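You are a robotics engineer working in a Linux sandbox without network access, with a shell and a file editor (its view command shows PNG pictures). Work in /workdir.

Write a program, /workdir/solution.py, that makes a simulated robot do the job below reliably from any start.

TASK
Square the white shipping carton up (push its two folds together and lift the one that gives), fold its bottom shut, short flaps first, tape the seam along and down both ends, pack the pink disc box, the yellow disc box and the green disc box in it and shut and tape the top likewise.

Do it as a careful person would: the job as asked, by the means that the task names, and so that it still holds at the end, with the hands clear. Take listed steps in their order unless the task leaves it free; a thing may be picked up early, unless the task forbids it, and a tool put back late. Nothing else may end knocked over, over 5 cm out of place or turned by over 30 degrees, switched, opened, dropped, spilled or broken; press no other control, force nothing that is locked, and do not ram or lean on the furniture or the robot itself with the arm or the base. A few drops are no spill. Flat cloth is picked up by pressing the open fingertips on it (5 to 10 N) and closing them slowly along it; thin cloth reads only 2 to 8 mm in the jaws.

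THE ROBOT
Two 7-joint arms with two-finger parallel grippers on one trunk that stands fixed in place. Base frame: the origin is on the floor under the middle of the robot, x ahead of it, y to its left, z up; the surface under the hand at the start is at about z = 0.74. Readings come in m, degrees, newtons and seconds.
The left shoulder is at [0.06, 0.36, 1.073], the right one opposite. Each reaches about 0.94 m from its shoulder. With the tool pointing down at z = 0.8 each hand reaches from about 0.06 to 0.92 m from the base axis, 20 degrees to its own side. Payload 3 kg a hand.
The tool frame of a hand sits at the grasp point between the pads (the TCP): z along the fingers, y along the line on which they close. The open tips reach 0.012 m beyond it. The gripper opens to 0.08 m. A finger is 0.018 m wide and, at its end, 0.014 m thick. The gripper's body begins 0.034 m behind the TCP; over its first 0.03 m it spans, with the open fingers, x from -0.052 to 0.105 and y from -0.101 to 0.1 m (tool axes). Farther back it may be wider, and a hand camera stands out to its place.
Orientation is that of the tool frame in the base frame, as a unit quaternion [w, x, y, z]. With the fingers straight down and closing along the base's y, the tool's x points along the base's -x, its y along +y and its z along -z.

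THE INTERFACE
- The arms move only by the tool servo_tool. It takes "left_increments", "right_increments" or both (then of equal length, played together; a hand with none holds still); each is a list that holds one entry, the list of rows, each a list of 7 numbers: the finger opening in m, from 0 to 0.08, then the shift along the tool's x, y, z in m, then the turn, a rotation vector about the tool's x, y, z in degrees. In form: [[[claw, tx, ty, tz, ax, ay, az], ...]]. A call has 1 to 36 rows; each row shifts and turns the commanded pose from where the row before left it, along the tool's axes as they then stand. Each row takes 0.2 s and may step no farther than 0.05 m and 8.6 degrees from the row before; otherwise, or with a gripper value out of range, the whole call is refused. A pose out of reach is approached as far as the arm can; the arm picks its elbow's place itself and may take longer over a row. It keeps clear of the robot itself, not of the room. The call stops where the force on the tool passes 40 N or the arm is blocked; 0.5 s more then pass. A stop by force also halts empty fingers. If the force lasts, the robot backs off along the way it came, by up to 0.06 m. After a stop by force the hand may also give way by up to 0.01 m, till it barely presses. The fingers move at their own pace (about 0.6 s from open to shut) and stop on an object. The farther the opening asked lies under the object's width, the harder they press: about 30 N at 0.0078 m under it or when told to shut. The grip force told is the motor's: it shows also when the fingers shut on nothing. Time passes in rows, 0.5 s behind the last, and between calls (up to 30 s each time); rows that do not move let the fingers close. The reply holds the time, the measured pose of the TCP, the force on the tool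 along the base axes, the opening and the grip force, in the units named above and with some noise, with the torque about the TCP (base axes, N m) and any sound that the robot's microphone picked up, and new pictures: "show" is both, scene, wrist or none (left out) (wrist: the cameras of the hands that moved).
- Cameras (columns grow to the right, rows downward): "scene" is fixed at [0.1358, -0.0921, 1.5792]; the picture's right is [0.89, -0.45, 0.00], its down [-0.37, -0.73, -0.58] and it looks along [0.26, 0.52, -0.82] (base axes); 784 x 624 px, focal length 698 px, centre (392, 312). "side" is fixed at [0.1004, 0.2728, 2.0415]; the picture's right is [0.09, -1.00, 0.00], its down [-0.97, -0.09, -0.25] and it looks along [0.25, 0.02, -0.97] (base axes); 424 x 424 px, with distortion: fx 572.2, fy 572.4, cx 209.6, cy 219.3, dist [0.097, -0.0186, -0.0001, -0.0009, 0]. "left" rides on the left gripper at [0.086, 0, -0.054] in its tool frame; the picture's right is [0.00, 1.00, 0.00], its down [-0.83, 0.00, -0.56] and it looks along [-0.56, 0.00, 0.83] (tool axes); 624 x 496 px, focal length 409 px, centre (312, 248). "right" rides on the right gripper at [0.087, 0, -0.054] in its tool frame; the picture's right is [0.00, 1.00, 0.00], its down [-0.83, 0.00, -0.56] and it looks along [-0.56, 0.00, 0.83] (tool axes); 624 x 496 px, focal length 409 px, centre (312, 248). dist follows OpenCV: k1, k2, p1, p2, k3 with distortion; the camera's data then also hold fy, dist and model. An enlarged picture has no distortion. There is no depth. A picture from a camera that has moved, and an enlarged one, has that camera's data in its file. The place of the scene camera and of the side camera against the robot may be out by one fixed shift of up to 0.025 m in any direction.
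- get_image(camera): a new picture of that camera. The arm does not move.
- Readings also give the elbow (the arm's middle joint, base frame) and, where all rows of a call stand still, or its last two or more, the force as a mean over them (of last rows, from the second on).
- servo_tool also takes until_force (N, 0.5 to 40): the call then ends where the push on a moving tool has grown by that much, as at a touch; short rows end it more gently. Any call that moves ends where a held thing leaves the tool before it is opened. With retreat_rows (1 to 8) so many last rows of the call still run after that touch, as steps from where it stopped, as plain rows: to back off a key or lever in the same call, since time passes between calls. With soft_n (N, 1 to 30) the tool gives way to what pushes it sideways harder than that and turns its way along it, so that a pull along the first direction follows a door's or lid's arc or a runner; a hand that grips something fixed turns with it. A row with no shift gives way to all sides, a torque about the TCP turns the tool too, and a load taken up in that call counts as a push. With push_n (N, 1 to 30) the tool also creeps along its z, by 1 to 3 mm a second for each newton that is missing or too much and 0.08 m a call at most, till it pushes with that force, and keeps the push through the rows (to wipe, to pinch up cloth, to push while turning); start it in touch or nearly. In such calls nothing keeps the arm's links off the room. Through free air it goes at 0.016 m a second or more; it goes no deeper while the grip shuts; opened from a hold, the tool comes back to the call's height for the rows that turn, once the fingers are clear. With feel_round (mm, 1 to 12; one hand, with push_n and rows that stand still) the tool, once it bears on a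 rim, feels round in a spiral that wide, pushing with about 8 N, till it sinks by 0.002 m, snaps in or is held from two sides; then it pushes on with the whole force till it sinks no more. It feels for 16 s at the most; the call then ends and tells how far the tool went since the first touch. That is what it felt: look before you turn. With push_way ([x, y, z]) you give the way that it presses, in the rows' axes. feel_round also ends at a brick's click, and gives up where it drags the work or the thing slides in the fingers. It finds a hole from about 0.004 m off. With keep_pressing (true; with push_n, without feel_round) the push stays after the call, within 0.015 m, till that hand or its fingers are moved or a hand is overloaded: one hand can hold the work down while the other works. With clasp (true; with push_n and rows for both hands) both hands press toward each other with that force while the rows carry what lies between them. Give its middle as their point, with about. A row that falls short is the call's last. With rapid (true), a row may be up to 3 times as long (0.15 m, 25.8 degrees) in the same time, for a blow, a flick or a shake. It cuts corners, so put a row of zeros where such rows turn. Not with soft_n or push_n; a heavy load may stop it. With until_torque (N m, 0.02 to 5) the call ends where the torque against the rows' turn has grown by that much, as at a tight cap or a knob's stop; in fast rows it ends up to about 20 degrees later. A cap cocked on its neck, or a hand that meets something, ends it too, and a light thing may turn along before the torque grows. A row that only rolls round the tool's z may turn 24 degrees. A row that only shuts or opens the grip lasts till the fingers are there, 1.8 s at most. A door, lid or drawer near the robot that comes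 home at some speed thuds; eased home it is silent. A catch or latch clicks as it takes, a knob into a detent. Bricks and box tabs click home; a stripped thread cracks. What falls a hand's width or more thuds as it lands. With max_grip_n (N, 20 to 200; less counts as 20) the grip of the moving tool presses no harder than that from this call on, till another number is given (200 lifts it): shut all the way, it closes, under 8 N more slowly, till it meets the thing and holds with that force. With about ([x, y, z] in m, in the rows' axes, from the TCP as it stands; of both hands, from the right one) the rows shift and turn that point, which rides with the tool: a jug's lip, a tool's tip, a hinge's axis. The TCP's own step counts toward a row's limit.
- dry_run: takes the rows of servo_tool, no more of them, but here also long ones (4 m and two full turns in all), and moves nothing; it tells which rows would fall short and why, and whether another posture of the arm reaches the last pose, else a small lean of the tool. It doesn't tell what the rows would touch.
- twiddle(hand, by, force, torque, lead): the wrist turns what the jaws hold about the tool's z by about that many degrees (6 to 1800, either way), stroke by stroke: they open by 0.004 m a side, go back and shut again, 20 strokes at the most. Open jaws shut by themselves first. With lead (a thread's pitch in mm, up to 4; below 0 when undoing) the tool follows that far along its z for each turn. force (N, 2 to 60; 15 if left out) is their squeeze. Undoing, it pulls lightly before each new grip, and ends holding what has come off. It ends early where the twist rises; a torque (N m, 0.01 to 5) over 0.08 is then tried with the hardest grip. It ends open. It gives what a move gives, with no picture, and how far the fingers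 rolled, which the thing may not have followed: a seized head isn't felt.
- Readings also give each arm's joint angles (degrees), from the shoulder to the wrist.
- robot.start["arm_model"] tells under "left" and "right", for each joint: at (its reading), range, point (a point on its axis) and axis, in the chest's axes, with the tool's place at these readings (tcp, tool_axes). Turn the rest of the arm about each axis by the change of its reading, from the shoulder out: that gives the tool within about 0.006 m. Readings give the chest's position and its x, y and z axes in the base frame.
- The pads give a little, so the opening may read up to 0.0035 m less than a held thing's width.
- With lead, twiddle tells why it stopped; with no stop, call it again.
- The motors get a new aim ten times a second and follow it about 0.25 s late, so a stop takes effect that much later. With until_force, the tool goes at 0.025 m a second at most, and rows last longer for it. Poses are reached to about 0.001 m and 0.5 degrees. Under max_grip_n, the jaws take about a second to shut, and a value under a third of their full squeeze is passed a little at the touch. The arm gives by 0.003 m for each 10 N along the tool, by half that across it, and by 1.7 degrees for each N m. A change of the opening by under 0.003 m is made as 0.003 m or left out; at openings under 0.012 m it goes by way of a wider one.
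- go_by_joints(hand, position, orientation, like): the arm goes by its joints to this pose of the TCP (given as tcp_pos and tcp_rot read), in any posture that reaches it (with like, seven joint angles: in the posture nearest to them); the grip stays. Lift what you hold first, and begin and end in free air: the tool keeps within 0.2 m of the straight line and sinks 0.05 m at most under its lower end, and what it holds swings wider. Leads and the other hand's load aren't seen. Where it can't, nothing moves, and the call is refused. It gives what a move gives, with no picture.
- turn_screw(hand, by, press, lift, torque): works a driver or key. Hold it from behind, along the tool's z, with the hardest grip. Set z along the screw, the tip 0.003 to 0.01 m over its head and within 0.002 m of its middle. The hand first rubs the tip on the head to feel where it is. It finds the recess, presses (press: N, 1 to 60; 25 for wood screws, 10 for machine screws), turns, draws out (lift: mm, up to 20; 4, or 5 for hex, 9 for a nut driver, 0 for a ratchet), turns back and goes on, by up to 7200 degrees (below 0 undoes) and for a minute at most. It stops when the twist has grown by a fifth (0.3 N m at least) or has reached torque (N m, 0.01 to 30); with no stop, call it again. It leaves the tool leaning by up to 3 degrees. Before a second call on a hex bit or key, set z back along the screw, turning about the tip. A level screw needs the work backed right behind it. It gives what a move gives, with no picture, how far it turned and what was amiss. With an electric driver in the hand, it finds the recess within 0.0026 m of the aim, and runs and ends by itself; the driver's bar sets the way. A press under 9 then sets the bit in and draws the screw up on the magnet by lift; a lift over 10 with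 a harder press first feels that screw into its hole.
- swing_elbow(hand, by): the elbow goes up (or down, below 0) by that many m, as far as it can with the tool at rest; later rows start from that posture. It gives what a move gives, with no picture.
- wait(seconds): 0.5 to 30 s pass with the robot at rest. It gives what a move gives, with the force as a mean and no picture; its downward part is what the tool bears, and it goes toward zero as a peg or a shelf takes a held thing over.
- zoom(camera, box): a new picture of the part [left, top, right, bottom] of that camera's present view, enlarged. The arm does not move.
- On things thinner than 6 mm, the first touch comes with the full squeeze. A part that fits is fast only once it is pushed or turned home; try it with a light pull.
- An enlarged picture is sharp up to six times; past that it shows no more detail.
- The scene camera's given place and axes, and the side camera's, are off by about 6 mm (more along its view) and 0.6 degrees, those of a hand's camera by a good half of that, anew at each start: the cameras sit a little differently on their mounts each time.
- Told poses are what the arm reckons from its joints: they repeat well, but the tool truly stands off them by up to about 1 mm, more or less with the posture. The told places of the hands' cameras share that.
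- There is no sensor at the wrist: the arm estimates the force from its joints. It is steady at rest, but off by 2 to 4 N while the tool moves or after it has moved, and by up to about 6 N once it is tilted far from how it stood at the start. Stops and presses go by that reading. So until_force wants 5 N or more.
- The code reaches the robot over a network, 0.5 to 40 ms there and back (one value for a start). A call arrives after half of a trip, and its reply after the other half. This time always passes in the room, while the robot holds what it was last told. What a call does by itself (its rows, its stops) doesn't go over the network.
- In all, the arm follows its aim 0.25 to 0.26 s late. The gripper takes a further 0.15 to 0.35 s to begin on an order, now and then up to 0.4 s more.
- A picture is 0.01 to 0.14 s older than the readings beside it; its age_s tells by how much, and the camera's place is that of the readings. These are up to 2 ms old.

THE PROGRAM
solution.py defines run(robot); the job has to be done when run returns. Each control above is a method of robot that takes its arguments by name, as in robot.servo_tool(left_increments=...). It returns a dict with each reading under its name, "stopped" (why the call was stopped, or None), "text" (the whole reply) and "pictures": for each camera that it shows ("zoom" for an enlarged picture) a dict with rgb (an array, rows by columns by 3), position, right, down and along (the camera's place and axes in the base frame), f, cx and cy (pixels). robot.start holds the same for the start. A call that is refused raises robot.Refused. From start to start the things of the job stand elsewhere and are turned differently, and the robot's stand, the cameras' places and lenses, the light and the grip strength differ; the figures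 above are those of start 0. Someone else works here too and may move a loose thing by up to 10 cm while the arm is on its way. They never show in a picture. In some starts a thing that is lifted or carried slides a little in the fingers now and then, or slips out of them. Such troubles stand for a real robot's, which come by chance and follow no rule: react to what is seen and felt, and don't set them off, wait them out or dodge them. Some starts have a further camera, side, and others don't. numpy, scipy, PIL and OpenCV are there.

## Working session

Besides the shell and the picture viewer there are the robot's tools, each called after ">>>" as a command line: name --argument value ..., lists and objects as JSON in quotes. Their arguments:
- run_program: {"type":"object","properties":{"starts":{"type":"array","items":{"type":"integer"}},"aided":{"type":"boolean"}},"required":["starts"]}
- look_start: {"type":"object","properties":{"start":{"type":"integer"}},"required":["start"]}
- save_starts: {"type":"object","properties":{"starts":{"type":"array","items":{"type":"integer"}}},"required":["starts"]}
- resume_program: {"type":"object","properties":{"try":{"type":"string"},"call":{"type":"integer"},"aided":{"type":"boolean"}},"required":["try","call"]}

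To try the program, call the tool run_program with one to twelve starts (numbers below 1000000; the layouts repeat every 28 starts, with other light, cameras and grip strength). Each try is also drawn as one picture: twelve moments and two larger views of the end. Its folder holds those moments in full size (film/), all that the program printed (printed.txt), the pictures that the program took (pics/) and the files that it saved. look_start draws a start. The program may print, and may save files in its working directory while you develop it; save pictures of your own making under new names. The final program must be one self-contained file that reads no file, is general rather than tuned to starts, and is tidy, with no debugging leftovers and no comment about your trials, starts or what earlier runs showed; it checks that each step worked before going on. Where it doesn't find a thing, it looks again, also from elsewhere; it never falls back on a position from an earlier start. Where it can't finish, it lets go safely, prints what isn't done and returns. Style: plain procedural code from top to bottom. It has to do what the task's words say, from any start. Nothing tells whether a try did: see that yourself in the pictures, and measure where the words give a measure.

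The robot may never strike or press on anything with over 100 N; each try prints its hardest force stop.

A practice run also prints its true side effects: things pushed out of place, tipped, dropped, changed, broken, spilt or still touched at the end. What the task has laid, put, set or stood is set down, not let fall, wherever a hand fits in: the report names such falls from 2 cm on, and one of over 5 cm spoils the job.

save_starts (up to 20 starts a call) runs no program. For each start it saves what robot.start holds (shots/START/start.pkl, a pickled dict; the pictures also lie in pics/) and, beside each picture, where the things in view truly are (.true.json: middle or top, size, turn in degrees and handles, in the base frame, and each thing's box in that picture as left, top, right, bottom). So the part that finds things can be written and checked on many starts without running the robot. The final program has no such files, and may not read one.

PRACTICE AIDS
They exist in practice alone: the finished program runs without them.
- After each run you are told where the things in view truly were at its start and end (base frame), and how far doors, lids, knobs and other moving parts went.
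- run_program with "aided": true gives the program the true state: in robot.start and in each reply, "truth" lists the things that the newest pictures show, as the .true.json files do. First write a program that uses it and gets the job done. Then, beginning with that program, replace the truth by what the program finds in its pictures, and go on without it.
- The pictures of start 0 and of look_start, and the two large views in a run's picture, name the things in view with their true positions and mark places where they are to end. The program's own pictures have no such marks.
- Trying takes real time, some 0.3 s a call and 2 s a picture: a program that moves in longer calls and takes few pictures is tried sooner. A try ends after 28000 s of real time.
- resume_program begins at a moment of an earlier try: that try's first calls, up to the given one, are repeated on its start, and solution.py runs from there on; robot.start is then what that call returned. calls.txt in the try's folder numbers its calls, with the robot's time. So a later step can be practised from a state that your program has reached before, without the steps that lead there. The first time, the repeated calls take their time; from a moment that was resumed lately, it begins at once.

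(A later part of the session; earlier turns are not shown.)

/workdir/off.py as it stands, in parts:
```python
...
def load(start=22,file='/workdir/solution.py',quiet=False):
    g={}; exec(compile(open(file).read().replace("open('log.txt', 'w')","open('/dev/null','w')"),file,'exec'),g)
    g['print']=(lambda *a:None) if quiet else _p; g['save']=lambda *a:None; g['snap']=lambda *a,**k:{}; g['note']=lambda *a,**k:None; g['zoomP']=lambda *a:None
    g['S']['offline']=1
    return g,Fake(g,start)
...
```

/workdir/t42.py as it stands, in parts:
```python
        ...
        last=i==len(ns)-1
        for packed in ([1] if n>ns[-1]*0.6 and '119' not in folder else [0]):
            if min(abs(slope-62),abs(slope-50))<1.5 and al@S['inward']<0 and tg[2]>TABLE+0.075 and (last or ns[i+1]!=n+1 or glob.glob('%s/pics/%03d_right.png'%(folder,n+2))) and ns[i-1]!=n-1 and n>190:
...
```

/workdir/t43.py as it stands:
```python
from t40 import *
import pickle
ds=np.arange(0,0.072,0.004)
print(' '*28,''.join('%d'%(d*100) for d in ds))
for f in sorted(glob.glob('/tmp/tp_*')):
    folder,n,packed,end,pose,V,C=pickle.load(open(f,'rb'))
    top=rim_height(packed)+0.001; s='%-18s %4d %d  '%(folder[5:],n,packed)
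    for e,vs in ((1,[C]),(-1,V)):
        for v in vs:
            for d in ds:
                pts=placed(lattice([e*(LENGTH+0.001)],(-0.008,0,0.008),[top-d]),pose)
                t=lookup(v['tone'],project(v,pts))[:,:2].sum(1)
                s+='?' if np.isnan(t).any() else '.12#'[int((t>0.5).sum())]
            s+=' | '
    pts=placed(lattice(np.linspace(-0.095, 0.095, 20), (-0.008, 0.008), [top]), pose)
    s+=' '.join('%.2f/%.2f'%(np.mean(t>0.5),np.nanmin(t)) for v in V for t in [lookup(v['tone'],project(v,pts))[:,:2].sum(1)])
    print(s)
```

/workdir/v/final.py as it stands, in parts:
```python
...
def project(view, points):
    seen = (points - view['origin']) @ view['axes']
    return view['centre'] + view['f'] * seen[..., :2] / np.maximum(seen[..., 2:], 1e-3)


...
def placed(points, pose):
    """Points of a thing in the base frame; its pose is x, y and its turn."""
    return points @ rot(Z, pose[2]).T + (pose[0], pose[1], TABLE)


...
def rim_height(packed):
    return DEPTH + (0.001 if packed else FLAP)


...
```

View /workdir/v/a.png

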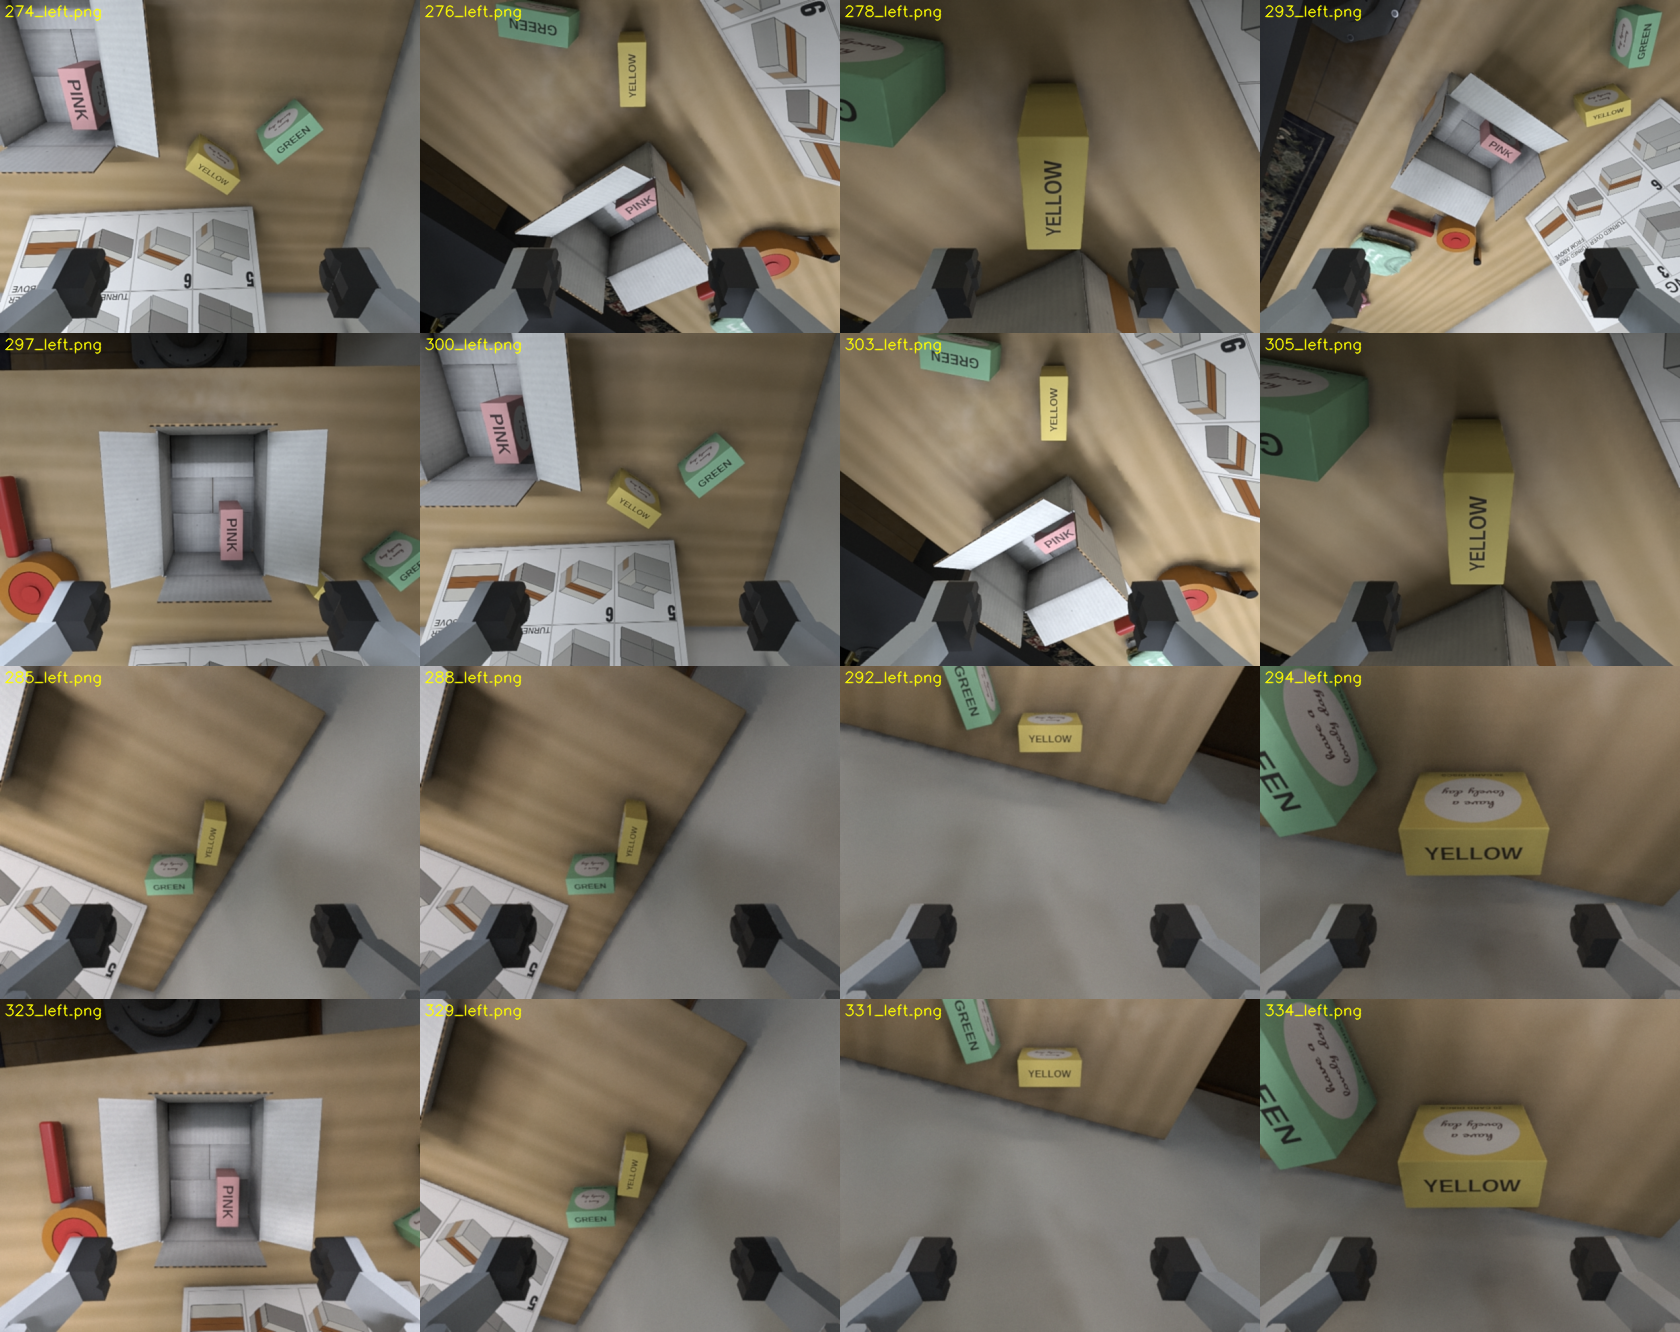

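```bash
cd /workdir && sed -n 212,258p runs/121_start130/calls.txt | tr '\n' ';'; echo; cat src/core.py
```

```text
212 546.4 s get_image;213 552.3 s go_by_joints;214 553.5 s servo_tool;215 555.4 s servo_tool;216 555.4 s get_image;217 558.5 s servo_tool;218 558.5 s get_image;219 559.5 s servo_tool;220 561.4 s servo_tool;221 563.1 s servo_tool;222 567.4 s servo_tool;223 573.4 s go_by_joints;224 574.1 s servo_tool;225 575.8 s servo_tool;226 575.8 s get_image;227 583.7 s servo_tool;228 585.2 s servo_tool;229 587.9 s servo_tool;230 589.6 s servo_tool;231 590.9 s servo_tool;232 592.9 s servo_tool;233 593.8 s servo_tool;234 593.8 s get_image;235 593.9 s get_image;236 596.7 s servo_tool;237 598.7 s servo_tool;238 599.6 s servo_tool;239 599.6 s get_image;240 604.3 s servo_tool;241 604.3 s get_image;242 606.6 s servo_tool;243 606.6 s get_image;244 607.8 s servo_tool;245 609.7 s servo_tool;246 610.8 s servo_tool;247 612.3 s wait;248 613.3 s servo_tool;249 615.0 s servo_tool;250 616.7 s servo_tool;251 618.4 s servo_tool;252 622.3 s servo_tool;253 623.0 s servo_tool;254 624.6 s servo_tool;255 627.0 s servo_tool;256 627.9 s servo_tool;257 627.9 s get_image;258 627.9 s get_image;
import itertools
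import re

import cv2
import numpy as np
from scipy.spatial import cKDTree
from scipy.spatial.transform import Rotation

X, Y, Z = np.eye(3)
HANDS = ('left', 'right')
SIDE = {'left': 1, 'right': -1}
TABLE, TALLEST = 0.74, 1.01
TIP = np.array([0, 0, 0.012])
EYE = np.array([0.0865, 0, -0.054])
S = {}


class Snag(Exception):
    """A step did not work out."""


# ---------------------------------------------------------------- geometry

def sin(degrees):
    return np.sin(np.radians(degrees))


def cos(degrees):
    return np.cos(np.radians(degrees))


def unit(v):
    return np.array(v, float) / np.linalg.norm(v)


def rot(axis, degrees):
    return Rotation.from_rotvec(unit(axis) * np.radians(degrees)).as_matrix()


def heading(degrees):
    return np.array([cos(degrees), sin(degrees), 0])


def azimuth(v):
    return np.degrees(np.arctan2(v[1], v[0]))


def wrap(degrees, period=360):
    return (degrees + period / 2) % period - period / 2


def turn_between(R0, R1):
    return Rotation.from_matrix(R0.T @ R1).as_rotvec(degrees=True)


def frame(z, x):
    """Axes with this z, and x as near to the given one as can be."""
    z = unit(z)
    x = unit(x - z * (x @ z))
    return np.column_stack([x, np.cross(z, x), z])


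def leaning(way, degrees):
    """The direction that leans from straight down toward a level way."""
    return way * sin(degrees) - Z * cos(degrees)


def tip_at(point, R, opening, tip=TIP):
    """The hand pose that puts a point of the fingers (tool axes) at a place."""
    return point - R @ np.array(tip), R, opening


def moved(pose, by):
    return (pose[0] + by,) + tuple(pose[1:])


def raised(pose, by):
    return moved(pose, by * Z)


def backed(pose, by):
    return moved(pose, -by * pose[1][:, 2])


def between(start, path, step, turn):
    """The poses at even steps from start through each pose of the path, as a list per leg."""
    legs = []
    for end in path:
        by = turn_between(start[1], end[1])
        count = int(np.ceil(max(np.linalg.norm(end[0] - start[0]) / step, np.linalg.norm(by) / turn, 1e-6) - 1e-9))
        legs.append((start, end, by, max(count, 1)))
        start = end
    return legs


def along(leg, share):
    start, end, by, _ = leg
    return start[0] + (end[0] - start[0]) * share, start[1] @ Rotation.from_rotvec(by * share, degrees=True).as_matrix()


# ---------------------------------------------------------------- moving the hands

def measured(hand):
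    w, x, y, z = S['reply'][hand + '_tcp_rot']
    return np.array(S['reply'][hand + '_tcp_pos']), Rotation.from_quat([x, y, z, w]).as_matrix()


def force(hand):
    return np.array(S['reply'][hand + '_ft_force'])


def jaws(hand):
    return S['reply'][hand + '_gripper_width']


def joints(hand):
    return np.array(S['reply'][hand + '_joint angles'], float)


def take_reply(reply):
    S['reply'] = reply
    for line in re.findall(r'heard: (.*)', reply['text']):
        S['heard'] += re.findall(r'[a-z]+', line)
    return reply


def sync(hand):
    S[hand] = measured(hand) + (S[hand][2],)


def keep_off_wall():
    """Raises the left elbow if the servo has let it swing out toward the room's wall."""
    for _ in range(3):
        balls = arm_balls('left', joints('left')[None])[0]
        shoulder, elbow, wrist = balls[1:3].mean(0), balls[5:7].mean(0), balls[WRIST - 1]
        outward = unit(np.cross(Z, wrist - shoulder))
        if wall_gaps(balls)[LINKS:WRIST].min() > 0.022 or (elbow - shoulder) @ outward < 0.02:
            return
        print('SNAG elbow', I(joints('left')))  # dev
        take_reply(S['robot'].swing_elbow(hand='left', by=0.012))


def servo(left=None, right=None, step=0.04, turn=8, hold=0, **options):
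    """Leads the hands through their poses (place, axes, opening), leg by leg together. Tells why it stopped."""
    paths = {h: p if isinstance(p, list) else [p] for h, p in zip(HANDS, (left, right)) if p is not None}
    count = max(len(p) for p in paths.values())
    legs = {h: between(S[h], p + p[-1:] * (count - len(p)), step, turn) for h, p in paths.items()}
    poses = {h: [S[h]] for h in paths}
    for k in range(count):
        rows = max(legs[h][k][3] for h in paths)
        for h in paths:
            poses[h] += [along(legs[h][k], (i + 1) / rows) + (legs[h][k][1][2],) for i in range(rows)]
    for h in paths:
        poses[h] += poses[h][-1:] * hold
    for first in range(0, len(poses[h]) - 1, 36):
        rows = {}
        for h in paths:
            part = poses[h][first:first + 37]
            rows[h + '_increments'] = [[[float(v) for v in (b[2], *(a[1].T @ (b[0] - a[0])), *turn_between(a[1], b[1]))]
                                        for a, b in zip(part, part[1:])]]
            S[h] = part[-1]
        reply = take_reply(S['robot'].servo_tool(**rows, **options))
        trace(paths, rows)  # dev
        if reply['stopped'] or 'commanded pose' in reply['text']:
            for h in paths:
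                sync(h)
        if 'left' in paths:
            keep_off_wall()
        if reply['stopped']:
            return reply['stopped']
    return None


def work(left=None, right=None, **options):
    """A move that may touch things, and must get to its end."""
    stopped = servo(left, right, **options)
    if stopped:
        raise Snag('a move was stopped: ' + stopped)


def move(left=None, right=None, **options):
    """A move through free air; what it misses its end by is made good."""
    work(left, right, **options)
    for hand, path in zip(HANDS, (left, right)):
        for attempt in range(3):
            aim, (place, axes) = S[hand], measured(hand)
            if path is None or np.linalg.norm(aim[0] - place) < 0.002 and np.linalg.norm(turn_between(aim[1], axes)) < 0.8:
                break
            if attempt == 2:
                if np.linalg.norm(aim[0] - place) > 0.01:
                    sync(hand)
                    raise Snag('the %s hand does not reach its place' % hand)
            else:
                sync(hand)
                work(**{hand: aim}, step=0.02, turn=4, hold=1)


def led(lead, other):
    """The paths of the lead hand, which is the one nearer to the work, and of the other hand, in the order left, right."""
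    return (lead, other)[::SIDE[S['lead']]]


def shifted(hand, by):
    return moved(S[hand], by)


def set_jaws(hand, opening, squeeze=200):
    work(**{hand: S[hand][:2] + (opening,)}, hold=3, max_grip_n=squeeze)
    return jaws(hand)


def pause(seconds):
    take_reply(S['robot'].wait(seconds=seconds))


# ---------------------------------------------------------------- choosing the arms' postures

# Balls that cover an arm: its shoulder, then its links, its wrist and its hand from these numbers on.
BALL_RADII = np.array([75, 75, 75, 75, 75, 65, 65, 65, 65, 50, 50, 50, 60, 55, 55, 55, 38, 38, 38, 28, 20]) / 1000
LINKS, WRIST, HAND = 3, 13, 16
TOOL_BALLS = np.array([[0, 0, -.245], [0, 0, -.2], [0, 0, -.15], [0, -.068, -.07], [0, 0, -.07], [0, .068, -.07],
                       [.093, 0, -.068], [0, 0, -.005]])


def arm_chain(hand, Q):
    """Tool places, tool axes, joint points and joint axes for a batch of joint readings."""
    model = S['arms'][hand]
    R, t, points, axes = np.tile(np.eye(3), (len(Q), 1, 1)), np.tile(S['chest'], (len(Q), 1)), [], []
    for i in range(7):
        axis, point = unit(model['axis'][i]), np.array(model['point'][i])
        points.append(R @ point + t)
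        axes.append(R @ axis)
        Ri = Rotation.from_rotvec((Q[:, i:i + 1] - model['at'][i]) * axis, degrees=True).as_matrix()
        t, R = t + np.einsum('nij,nj->ni', R, point - Ri @ point), R @ Ri
    return R @ np.array(model['tcp']) + t, R @ np.array(model['tool_axes']).T, np.stack(points, 1), np.stack(axes, 1)


def arm_balls(hand, Q):
    p, R, points, axes = arm_chain(hand, Q)
    shoulder, upper, elbow, wrist = (points[:, i] for i in (1, 2, 3, 4))
    balls = [shoulder - 0.12 * Z, shoulder + 0.06 * axes[:, 1], shoulder - 0.06 * axes[:, 1]]
    balls += [(shoulder + upper) / 2, upper, elbow + 0.05 * axes[:, 3], elbow - 0.05 * axes[:, 3]]
    forearm = SIDE[hand] * axes[:, 4]
    balls += [wrist + back * forearm for back in (0.3, 0.2)]
    balls += [wrist + back * forearm - 0.085 * axes[:, 5] for back in (0.13, 0.06, 0)] + [wrist]
    return np.concatenate([np.stack(balls, 1), p[:, None] + TOOL_BALLS @ R.transpose(0, 2, 1)], 1)


def arm_solve(hand, Q, place, axes, rounds):
    """Moves each posture to the pose by the least joint motion, as the servo does."""
    for left in range(rounds, -1, -1):
        p, R, points, joint_axes = arm_chain(hand, Q)
        miss = np.hstack([place - p, 0.3 * Rotation.from_matrix(axes @ R.transpose(0, 2, 1)).as_rotvec()])
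        if not left:
            return Q, np.linalg.norm(miss, axis=1)
        J = np.concatenate([np.cross(joint_axes, p[:, None] - points), 0.3 * joint_axes], 2)
        dq = (J @ np.linalg.solve(J.transpose(0, 2, 1) @ J + 1e-4 * np.eye(6), miss[..., None]))[..., 0]
        Q = Q + np.degrees(dq / np.maximum(1, np.abs(dq).max(1, keepdims=True) / 0.4))


def shortfall(gap, wanted):
    return np.clip(1 - gap / wanted, 0, None) ** 2


def wall_gaps(balls):
    normal, distance = S['wall']
    return distance - balls @ normal - BALL_RADII


def posture_cost(hand, Q, other, paired=False):
    """Grows near the joints' ends, the room's wall, the things on the table and the other arm's balls.
    Hands that work as a pair may come near each other."""
    low, high = np.array(S['arms'][hand]['range']).T
    low[3] = 30
    margin = np.minimum(Q - low, high - Q)
    cost = shortfall(margin, 25).sum(1) + 11 * (margin.min(1) < 2) + 9 * (margin.min(1) < 0) + 0.5 * (Q[:, 2] / 90) ** 2
    balls = arm_balls(hand, Q)
    to_wall = wall_gaps(balls)
    cost += 6 * shortfall(to_wall[:, LINKS:WRIST].min(1) - 0.004, 0.046) + shortfall(to_wall[:, WRIST:].min(1), 0.03)
    cluttered = (hand == 'left') | (to_wall > S['lane']) & ((balls - S['corner']) @ S['inward'] > -BALL_RADII)
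    cost += 3 * shortfall((balls[..., 2] - BALL_RADII - TABLE - 0.09 * cluttered)[:, LINKS:HAND].min(1), 0.04)
    cost += 6 * shortfall(room(balls[:, LINKS:WRIST], S['at'].keys() & {'leaflet', 'standing carton'}) - 0.055, 0.03)
    cost += 0.3 * shortfall(balls[:, 5:7, 2].mean(1) - 1.0, 0.3)
    gaps = np.linalg.norm(balls[:, :, None] - other, axis=3) - BALL_RADII[:, None] - BALL_RADII
    gaps[..., HAND:, HAND:] += 1 if paired else -0.015
    gaps[..., WRIST - 1, :LINKS] -= 0.075
    gap = gaps.min((1, 2))
    touches = np.sum([gap < 0.004, to_wall[:, LINKS:WRIST].min(1) < 0.01, to_wall[:, WRIST:].min(1) < 0.002], 0)
    return cost + 4 * shortfall(gap, 0.06) + 20 * touches


def follow(hand, Q, path, other):
    """The worst cost of each posture as the servo leads it along the path, and the postures at the path's poses.
    The other arm's balls are given for each pose if the hands work as a pair, or once if it stands still."""
    paired, other = len(other) > 1, np.broadcast_to(other, (len(path),) + other.shape[1:])
    worst, track = posture_cost(hand, Q, other[0], paired), [Q]
    for k, leg in enumerate(between(path[0], path[1:], 0.04, 10)):
        for i in range(leg[3]):
            share, before = (i + 1) / leg[3], Q
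            Q, miss = arm_solve(hand, Q, *along(leg, share), 3)
            jump = np.clip(np.abs(Q - before).max(1) / 22 - 1, 0, None)
            cost = posture_cost(hand, Q, other[k] * (1 - share) + other[k + 1] * share, paired)
            worst = np.maximum(worst, cost + 1000 * miss * (miss > 0.001) + 3 * jump)
        track.append(Q)
    return worst, np.stack(track, 1)


def postures(hand, pose):
    """A spread of the postures that reach a pose."""
    low, high = np.array(S['arms'][hand]['range']).T
    spread = (-60, -30, 0, 30, 60)
    Q = np.array([joints(hand)] + [[a, 25, b, 120, c, 55, 0] for a in spread for b in spread for c in (-110, -40, 40, 110)])
    twist = Rotation.from_matrix(arm_chain(hand, Q)[1].transpose(0, 2, 1) @ pose[1]).as_quat()
    Q[:, 6] -= SIDE[hand] * np.degrees(2 * np.arctan2(twist[:, 2], twist[:, 3]))
    Q, miss = arm_solve(hand, Q, pose[0], pose[1], 20)
    Q = wrap(Q - (low + high) / 2) + (low + high) / 2
    Q = Q[(miss < 0.001) & (Q > low).all(1) & (Q < high).all(1)]
    return Q[np.unique(np.round(Q / 8), axis=0, return_index=True)[1]]


def to_shoulder(hand, places):
    return (S['chest'] + S['arms'][hand]['point'][0] - places) * (1, 1, 0)


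def other_arm(hand):
    other = HANDS[hand == 'left']
    return arm_balls(other, joints(other)[None])


def other_shoulder(hand):
    return other_arm(hand) + 9 * (np.arange(len(BALL_RADII)) >= LINKS)[:, None]


def plan(hand, path, standing, working=None):
    """The ways to get to the path's first pose, the best first: (rank, postures along the path, whether by the joints).
    The other arm's balls are given as it stands meanwhile, and as it then works along the path, if it does.
    A posture ranks worse if the path would go badly from one just beside it."""
    now, Q = joints(hand)[None], postures(hand, path[0])
    at_rest = posture_cost(hand, now, standing[0])[0]
    way, track = follow(hand, now, [S[hand], path[0]], standing)
    start, ways = measured(hand)[0], np.zeros(len(Q))
    for share in np.linspace(0.1, 0.9, 7) if len(Q) else ():
        midway = now + (Q - now) * share
        place = arm_chain(hand, midway)[0]
        stray = np.linalg.norm(place - start - (path[0][0] - start) * share, axis=1)
        sunk = min(start[2], path[0][0][2]) - place[:, 2]
        ways = np.maximum(ways, posture_cost(hand, midway, standing[0]) + 2 * (stray > 0.18) + 2 * (sunk > 0.045))
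    effort = np.append(0.25 + 0.07 * (np.abs(Q - now)[:, :6].sum(1) / 90) ** 2, 0)
    other = standing if working is None else working
    cost, tracks = follow(hand, np.vstack([Q, track[:, -1]]), path, other)
    rank = cost + effort + 0.7 * np.clip(np.append(ways, way) - np.maximum(cost, at_rest), 0, None)
    best = np.argsort(rank)[:12]
    nudged = arm_solve(hand, np.vstack([tracks[best, 0] + (0, 0, by, 0, 0, 0, 0) for by in (-9, 9)]), *path[0][:2], 4)[0]
    rank[best] += 0.1 * np.clip(follow(hand, nudged, path, other)[0].reshape(2, -1).max(0) - cost[best], 0, 30)
    return [(rank[k], tracks[k], k < len(Q)) for k in best[np.argsort(rank[best])] if rank[k] < 15]


def clear_height(axes):
    """How high the tool must be, turned this way, for the whole hand to pass over all that stands on the table."""
    return TALLEST + 0.07 - ((TOOL_BALLS @ axes.T)[:, 2] - BALL_RADII[-len(TOOL_BALLS):]).min()


def above(hand, pose):
    """The pose at that height; drawn toward the shoulder if the arm does not stretch so far up there."""
    pose = raised(pose, max(0, clear_height(pose[1]) - pose[0][2]))
    back = to_shoulder(hand, pose[0])
    for by in np.arange(0, 0.09, 0.02) if np.linalg.norm(back) > 0.68 else ():
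        if len(postures(hand, moved(pose, (by - 0.012) * unit(back)))):
            return moved(pose, by * unit(back))
    return pose


def rise(*hands):
    low = {h: above(h, S[h]) for h in hands if clear_height(S[h][1]) > S[h][0][2] + 0.005}
    if low:
        work(**low)


def travel(hand, pose, ways):
    """Takes the first of these ways that the robot will go. Gives the postures planned from there on."""
    x, y, z, w = Rotation.from_matrix(pose[1]).as_quat()
    for _, track, by_joints in ways[:6]:
        if by_joints:
            try:
                reply = take_reply(S['robot'].go_by_joints(hand=hand, position=pose[0].tolist(), like=track[0].tolist(),
                                                           orientation=[float(v) for v in (w, x, y, z)]))
            except S['robot'].Refused:
                continue
            sync(hand)
            if reply['stopped']:
                raise Snag('a move was stopped: ' + reply['stopped'])
        move(**{hand: pose})
        trace_plan(hand, _, by_joints, track)  # dev
        return track
    raise Snag('the %s arm has no posture for the next move' % hand)


def apart(right, left, distance=0.32):
    """The right hand's pose, taken so far to its side that both hands can turn freely."""
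    ahead, aside, _ = (left[0] - right[0]) @ rot(Z, S['work'][2])
    by = np.sqrt(distance ** 2 - ahead ** 2) - aside if abs(ahead) < distance else 0
    return moved(right, -max(by, 0) * heading(S['work'][2] + 90))


def reach_both(*choices, dislike=0):
    """Takes both hands over the first poses of two paths that are gone in step, in postures that suit the whole paths.
    Of several such pairs, each disliked by so much more than the one before, it takes the easiest, and tells which."""
    rise(*HANDS)
    found = []
    for ahead, distance in ((0, 0.32), (0.1, 0.32), (0, 0.22)):
        for k, (left, right) in enumerate(choices):
            left, right = [above('left', left[0])] * 2 + left, [above('right', right[0])] + right
            right.insert(0, apart(moved(right[0], ahead * heading(S['work'][2])), left[0], distance))
            alone = [arm_balls('right', track) for _, track, _ in plan('right', right, other_shoulder('right'))[:1]]
            for rank, track, _ in [way for beside in alone + [None] * len(alone)
                                   for way in plan('left', left, other_shoulder('left'), beside)[:2]]:
                ways = plan('right', right, other_arm('right'), arm_balls('left', track))
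                found += [(rank + ways[0][0] + (distance < 0.3) + dislike * k, k, left, right, ways)] if ways else []
        if found and min(entry[0] for entry in found) < 4.5:
            break
    if not found:
        raise Snag('the arms have no postures for the next move')
    _, best, left, right, ways = min(found, key=lambda entry: entry[0])
    track = travel('right', right[0], ways)
    travel('left', left[0], plan('left', left, other_arm('left'), arm_balls('right', track)))
    move(right=right[1])
    return best


def looking(target, way, slope, distance):
    """The hand pose whose camera sees the target along a level way, so many degrees downward."""
    axes = frame(leaning(way, 56 - slope), -way)
    return target - distance * leaning(way, 90 - slope) - axes @ EYE, axes, 0.08


def reach(hand, *paths):
    """Takes the hand over the first pose of a path, in a posture that suits the whole path; if need be by a detour.
    Of several paths it takes the first that is easy for the arm, or else the easiest, and tells which."""
    rise(hand)
    found = []
    for detour in (0 * Z, -0.12 * S['wall'][0], 0.1 * S['inward']):
        for k, path in enumerate(paths):
            top = above(hand, path[0])
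            over = [moved(top, detour), top]
            ways = plan(hand, over + path, other_arm(hand))
            found += [(ways[0][0] + 0.2 * k + 0.3 * detour.any(), k, over, ways)] if ways else []
            if ways and found[-1][0] < 1.5:
                break
        if found and min(entry[0] - 0.2 * entry[1] for entry in found) < 2.5:
            break
    if not found:
        raise Snag('the %s arm has no posture for the next move' % hand)
    _, best, over, ways = min(found, key=lambda entry: entry[0])
    travel(hand, over[0], ways)
    if (over[0][0] != over[1][0]).any():
        move(**{hand: over[1]})
    return best


def hand_balls(poses):
    return np.vstack([place + TOOL_BALLS @ axes.T for place, axes, _ in poses])


def park(*hands, clear_of=()):
    """Each hand goes to its own side, from where it looks at the work; farther back if the other hand is to take some poses."""
    rise(*hands)
    if 'right' in hands and np.linalg.norm(apart(S['right'], S['left'])[0] - S['right'][0]) > 0:
        work(right=apart(S['right'], S['left']))
    x, y, yaw = S['work']
    outlooks = (55, 52, 0.48), (40, 49, 0.5), (70, 55, 0.48), (85, 62, 0.48), (25, 42, 0.52), (15, 35, 0.6)
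    for hand in sorted(hands, reverse=True):
        views = [looking(np.array([x, y, TABLE + 0.14]), heading(yaw - aside * SIDE[hand]), slope - 50 * more, distance + more)
                 for more in ((0.14, 0.07, 0) if clear_of else (0,)) for aside, slope, distance in outlooks]
        if clear_of:
            views.sort(key=lambda view: -min(cKDTree(hand_balls(clear_of)).query(hand_balls([view]))[0].min(), 0.19))
        reach(hand, *([view] for view in views))


def make_way(hand, path):
    park(HANDS[hand == 'left'], clear_of=[above(hand, path[0])] + path)


def strain(hand, path):
    """The least that a path asks of an arm, if the other arm is out of the way."""
    path = [above(hand, path[0])] + path
    Q = postures(hand, path[0])
    return follow(hand, Q, path, other_shoulder(hand))[0].min() if len(Q) else np.inf


def reach_either(options):
    """Of several (hand, path), takes a hand over the start of one that is easy for it. Gives that one."""
    loads = [strain(hand, path) + 0.1 * k for k, (hand, path) in enumerate(options)]
    hand = options[np.argmin(loads)][0]
    paths = [options[k][1] for k in np.argsort(loads) if options[k][0] == hand]
    make_way(hand, paths[0])
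    return hand, paths[reach(hand, *paths)]


def begin(robot):
    S.update(robot=robot, arms=robot.start['arm_model'], chest=np.array(robot.start['chest position']),
             heard=[], wall=(Y, 9.0), lane=0, casts={}, mounts=np.zeros((2, 6)), at={}, held={})
    take_reply(robot.start)
    for hand in HANDS:
        S[hand] = measured(hand) + (min(jaws(hand), 0.08),)
```

```bash
cd /workdir && for s in 92 101 102 103; do echo "#### $s"; grep -h "^==\|truth" runs/118_start$s/log.txt | sed -e 's/ t=.*//' -e 's/|.*//' | grep -v "^ *truth *$" | awk '/^==/{printf "\n%s %s:", $2,$3; next}{ for(i=2;i<=NF;i++) if ($i ~ /^(rw|lw|bw)=/) printf " %s",$i}'; echo; done
```

```text
#### 92

0 look:
1 bring:
2 square: lw=70
3 stand: rw=79
4 fold: rw=87
5 fold: rw=87
6 tape: rw=87
7 put:
8 lay: rw=87
9 stand:
10 spread:
11 pack:
12 pack:
13 pack:
14 fold:
15 fold: lw=87
16 tape: lw=87
17 put:
#### 101

0 look:
1 bring:
2 square: lw=66
3 stand: rw=78
4 fold: rw=87
5 fold: rw=87
6 tape: rw=87
7 put:
8 lay: rw=87
9 stand: lw=87
10 spread: lw=87
11 pack: lw=87
12 pack:
13 pack: lw=87 lw=87
14 fold:
15 fold: lw=87
16 tape: lw=87
17 put:
#### 102

0 look:
1 bring:
2 square: lw=73
3 stand: rw=87
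4 fold: rw=92
5 fold: rw=90
6 tape: rw=90 rw=90
7 put:
8 lay: rw=90
9 stand:
10 spread:
11 pack:
12 pack:
13 pack:
14 fold:
15 fold: lw=90
16 tape: lw=90 lw=90
17 put:
#### 103

0 look:
1 bring:
2 square: lw=72
3 stand: rw=87
4 fold: rw=92
5 fold: rw=90
6 tape: rw=90
7 put:
8 lay: rw=90
9 stand:
10 spread:
11 pack:
12 pack:
13 pack:
14 fold:
15 fold: lw=90
16 tape:
17 put:
```

```bash
cd /workdir && for d in runs/11[0-8]_start* runs/10[0-9]_start*; do [ -f $d/log.txt ] || continue; awk -v d=$d '/^== [0-9]+ /{k=$2} /^   stand/ && k==3 {h=$2" "$3} /truth/ && k>=2 && k<=6 { for(i=2;i<=NF;i++) if ($i ~ /^(rw|lw)=/) v[k]=v[k]" "$i} /see lyinslee/ && k==2 {ly=$3} END{ if (h!="" && v[5]!="") print d, h, "|", ly, "|", v[2],"|",v[3],"|",v[4],"|",v[5],"|",v[6]}' $d/log.txt; done | cut -c6-
```

```text
111_start100 right 23 | 515,121,0,21,-3,0,2,2 |  lw=67 |  rw=79 |  rw=87 |  rw=87 |  rw=87
111_start89 right 24 | 527,226,6,16,-4,2,2,0 |  lw=73 |  rw=87 |  rw=92 |  rw=90 |  rw=90
111_start90 right 23 | 473,210,15,21,-3,0,3,1 |  lw=68 |  rw=79 |  rw=87 |  rw=87 |  rw=87
111_start91 right 24 | 469,155,12,17,-2,2,2,-1 |  lw=73 |  rw=88 |  rw=92 |  rw=90 |  rw=90
111_start92 right 24 | 598,-284,-25,17,-4,4,-1,1 |  lw=72 |  rw=87 |  rw=87 |  rw=87 |  rw=87
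111_start93 right 43 | 532,247,3,16,-3,2,1,-1 |  lw=74 |  rw=87 |  rw=92 |  rw=90 |  rw=90
111_start94 right 24 | 521,185,6,17,-3,0,2,1 |  lw=72 |  rw=87 |  rw=92 |  rw=90 |  rw=90
111_start96 right 24 | 520,195,10,16,-3,0,2,-1 |  lw=72 |  rw=87 |  rw=92 |  rw=90 |  rw=90
111_start97 right 24 | 513,124,0,17,-3,2,2,1 |  lw=73 |  rw=87 |  rw=92 |  rw=90 |  rw=90
111_start98 right 33 | 615,254,350,17,-2,1,1,3 |  lw=73 |  rw=87 |  rw=92 |  rw=90 |  rw=90
111_start99 right 24 | 476,157,3,16,-2,0,1,0 |  lw=73 |  rw=88 |  rw=90 |  rw=87 |  rw=87
118_start101 right 23 | 585,241,23,23,-2,4,2,0 |  lw=66 |  rw=78 |  rw=87 |  rw=87 |  rw=87
118_start102 right 24 | 478,134,0,16,-2,0,6,2 |  lw=73 |  rw=87 |  rw=92 |  rw=90 |  rw=90 rw=90
118_start103 right 42 | 562,178,-35,17,-2,2,2,-1 |  lw=72 |  rw=87 |  rw=92 |  rw=90 |  rw=90
118_start104 right 24 | 471,214,22,17,-2,2,4,-1 |  lw=73 |  rw=87 |  rw=92 |  rw=90 |  rw=90 rw=90
118_start105 right 24 | 394,112,1,17,-4,0,0,-2 |  lw=72 |  rw=87 |  rw=92 |  rw=90 |  rw=90
118_start106 right 24 | 523,166,-1,17,-3,1,2,0 |  lw=72 |  rw=87 |  rw=92 |  rw=90 |  rw=90
118_start107 right 24 | 538,90,0,16,-3,0,1,0 |  lw=73 |  rw=88 |  rw=91 |  rw=90 |  rw=90
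118_start108 right 24 | 513,104,-5,16,-3,0,0,-1 |  lw=73 |  rw=88 |  rw=92 |  rw=90 |  rw=90
118_start110 right 43 | 608,199,-16,16,-1,2,1,8 |  lw=73 |  rw=88 |  rw=91 |  rw=90 |  rw=90
118_start92 right 24 | 601,-276,335,19,-4,3,6,1 |  lw=70 |  rw=79 |  rw=87 |  rw=87 |  rw=87
118_start94 right 24 | 528,183,0,14,-3,0,4,0 |  lw=75 |  rw=87 |  rw=92 |  rw=90 |  rw=90
118_start95 right 24 | 661,275,2,17,-2,2,1,1 |  lw=73 |  rw=87 |  rw=92 |  rw=90 |  rw=90
104_start109 right 42 | 626,-302,19,18,-2,2,1,-2 |  lw=72 |  rw=87 |  rw=87 |  rw=87 |  rw=87 rw=87 rw=87 rw=87
104_start62 right 24 | 473,204,18,16,-3,0,2,0 |  lw=73 |  rw=88 |  rw=92 |  rw=90 |  rw=90
104_start66 right 24 | 621,211,336,17,-2,1,1,-1 |  lw=73 |  rw=87 |  rw=91 |  rw=90 |  rw=90 rw=90
104_start67 right 24 | 647,268,2,17,-2,2,1,1 |  lw=73 |  rw=88 |  rw=91 |  rw=90 |  rw=90
104_start68 right 24 | 520,194,9,16,-3,0,2,0 |  lw=73 |  rw=87 |  rw=92 |  rw=90 |  rw=90
104_start69 right 24 | 484,121,4,17,-3,2,10,3 |  lw=73 |  rw=87 |  rw=92 |  rw=90 |  rw=90
104_start70 right 33 | 571,225,335,16,-3,3,2,3 |  lw=73 |  rw=87 |  rw=92 |  rw=90 |  rw=90
104_start71 right 24 | 467,136,5,16,-4,0,4,1 |  lw=73 |  rw=88 |  rw=91 |  rw=90 |  rw=90
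104_start72 right 24 | 530,105,-1,16,-3,0,2,1 |  lw=73 |  rw=88 |  rw=92 |  rw=90 |  rw=90
104_start73 right 24 | 590,226,20,16,-2,4,3,-1 |  lw=73 |  rw=88 |  rw=92 |  rw=90 |  rw=90
104_start74 right 24 | 475,136,0,17,-3,0,3,1 |  lw=72 |  rw=87 |  rw=92 |  rw=90 |  rw=90 rw=90
104_start78 right 33 | 574,177,-9,16,-3,2,1,2 |  lw=73 |  rw=88 |  rw=92 |  rw=90 |  rw=90
106_start75 right 43 | 552,248,342,17,-2,2,1,-1 |  lw=73 |  rw=87 |  rw=92 |  rw=90 |  rw=90
106_start76 right 33 | 550,210,327,18,-3,-2,0,-1 |  lw=72 |  lw=72 lw=72 rw=87 |  rw=92 |  rw=90 |  rw=90
106_start77 right 43 | 509,148,329,17,-2,1,1,1 |  lw=73 |  rw=88 |  rw=92 |  rw=90 |  rw=90
106_start79 right 24 | 526,96,0,16,-2,0,4,0 |  lw=73 |  rw=88 |  rw=92 |  rw=90 |  rw=90
106_start80 right 24 | 513,110,-5,16,-2,1,-1,0 |  lw=73 |  rw=88 |  rw=92 |  rw=90 |  rw=90
106_start82 right 33 | 596,217,348,16,-2,3,2,9 |  lw=73 |  rw=87 |  rw=92 |  rw=90 |  rw=90
106_start83 right 24 | 475,162,5,16,-3,3,6,0 |  lw=72 |  rw=88 |  rw=92 |  rw=90 |  rw=90 rw=90 rw=90 rw=90 rw=90
106_start84 right 24 | 404,251,17,16,-3,3,2,0 |  lw=72 |  rw=87 |  rw=92 |  rw=90 |  rw=90
106_start85 right 24 | 630,215,351,17,-2,3,1,1 |  lw=72 |  rw=88 |  rw=92 |  rw=90 |  rw=90
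106_start86 right 23 | 605,193,337,22,-2,6,2,-2 |  lw=68 |  rw=80 |  rw=87 |  rw=87 |  rw=87
106_start87 right 24 | 439,136,0,17,-3,0,2,0 |  lw=73 |  rw=87 |  rw=91 |  rw=90 |  rw=90
106_start88 right 43 | 572,231,348,16,-2,3,1,2 |  lw=73 |  rw=87 |  rw=92 |  rw=90 |  rw=90
```

```bash
cd /workdir && rm -f /tmp/tp_*; sed -i "s#^for folder in sorted(.*#for folder in sorted(glob.glob('runs/%s_start*'%sys.argv[1])):#; s#and '119' not in folder##" t42.py && python3 t42.py 121 > /dev/null && python3 t43.py 2>/dev/null; cat > t44.py <<'EOF'
from t40 import *
import pickle
ims=[]
for f in sorted(glob.glob('/tmp/tp_*')):
    folder,n,packed,end,pose,V,C=pickle.load(open(f,'rb'))
    top=placed(rim_height(packed)*Z-0.02*Z,pose); pair=[]
    for v in (C,V[1] if abs(pose[1])<0.2 else V[0]):
        c=project(v,top[None])[0].astype(int); r=int(0.135*v['f']/np.linalg.norm(top-v['origin']))
        im=cv2.getRectSubPix(v['rgb'],(2*r,2*r),tuple(map(float,c))); im=cv2.resize(im,(190,190),interpolation=cv2.INTER_AREA)[::-1,::-1,::-1].copy(); pair.append(im)
    im=np.hstack(pair); cv2.putText(im,'%s %s'%(folder.split('start')[1],'top' if packed else 'bottom'),(2,14),0,0.5,(0,255,255),1); ims.append(im)
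while len(ims)%4: ims.append(ims[0]*0)
cv2.imwrite('v/a.png',np.vstack([np.hstack(ims[i:i+4]) for i in range(0,len(ims),4)]))
EOF
python3 t44.py
```

```text
                             000112223344455666
121_start123        233 0  .###############.. | 112##########..... | 22#############... | 1.00/0.88 1.00/0.98
121_start123        504 1  .################# | ################## | 21################ | 1.00/0.82 1.00/0.97
121_start124        204 0  .###############.. | ##21###########222 | ..#############... | 1.00/0.86 1.00/0.97
121_start124        476 1  ..################ | 2################# | ################## | 1.00/0.79 1.00/0.96
121_start125        202 0  ..##############.. | 21...2####222..... | 11############1... | 1.00/0.92 1.00/0.97
121_start125        470 1  ..################ | #22############### | 212############### | 1.00/0.82 1.00/0.96
121_start126        205 0  ...##############. | #2212#######2..... | 11############2... | 1.00/0.92 1.00/1.01
121_start126        519 1  ...############### | ################## | 1################# | 1.00/0.83 1.00/1.02
121_start127        209 0  ...##############. | #111.#########1... | 21#############1.. | 1.00/0.89 1.00/0.98
121_start127        468 1  ...############### | ##22############## | 21################ | 1.00/0.82 1.00/0.97
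121_start128        204 0  ##############.... | ###2....11111111.. | .1############.... | 1.00/0.86 1.00/0.94
121_start128        498 1  ################## | #21############### | 1################# | 1.00/0.75 1.00/0.93
121_start129        199 0  .1##############.. | ...122######21.... | 2.#############... | 1.00/0.90 1.00/0.98
121_start129        492 1  ..################ | ################## | #2################ | 1.00/0.84 1.00/0.96
121_start130        466 1  .2################ | 122############### | #21############### | 1.00/0.83 1.00/0.98
121_start131        260 0  .###############.. | ##111..1222222211. | ###############... | 1.00/0.89 1.00/0.98
121_start131        527 1  ..################ | 222############### | 21################ | 1.00/0.80 1.00/0.96
121_start132        236 0  ..##############.. | #######22222221... | 11############.... | 1.00/0.87 1.00/0.96
121_start132        502 1  ..################ | ########2222222222 | 222############### | 1.00/0.78 1.00/0.94
121_start133        205 0  .###############.. | ##########222###22 | 2#############2... | 1.00/0.91 1.00/0.96
121_start133        456 1  .################# | ################## | 212############### | 1.00/0.79 1.00/0.96
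121_start137        258 0  11###############. | 11############2... | 2###########2..... | 1.00/0.94 1.00/0.96
121_start137        588 1  22################ | 2####2222222222222 | 22112############# | 1.00/0.88 1.00/0.91
```

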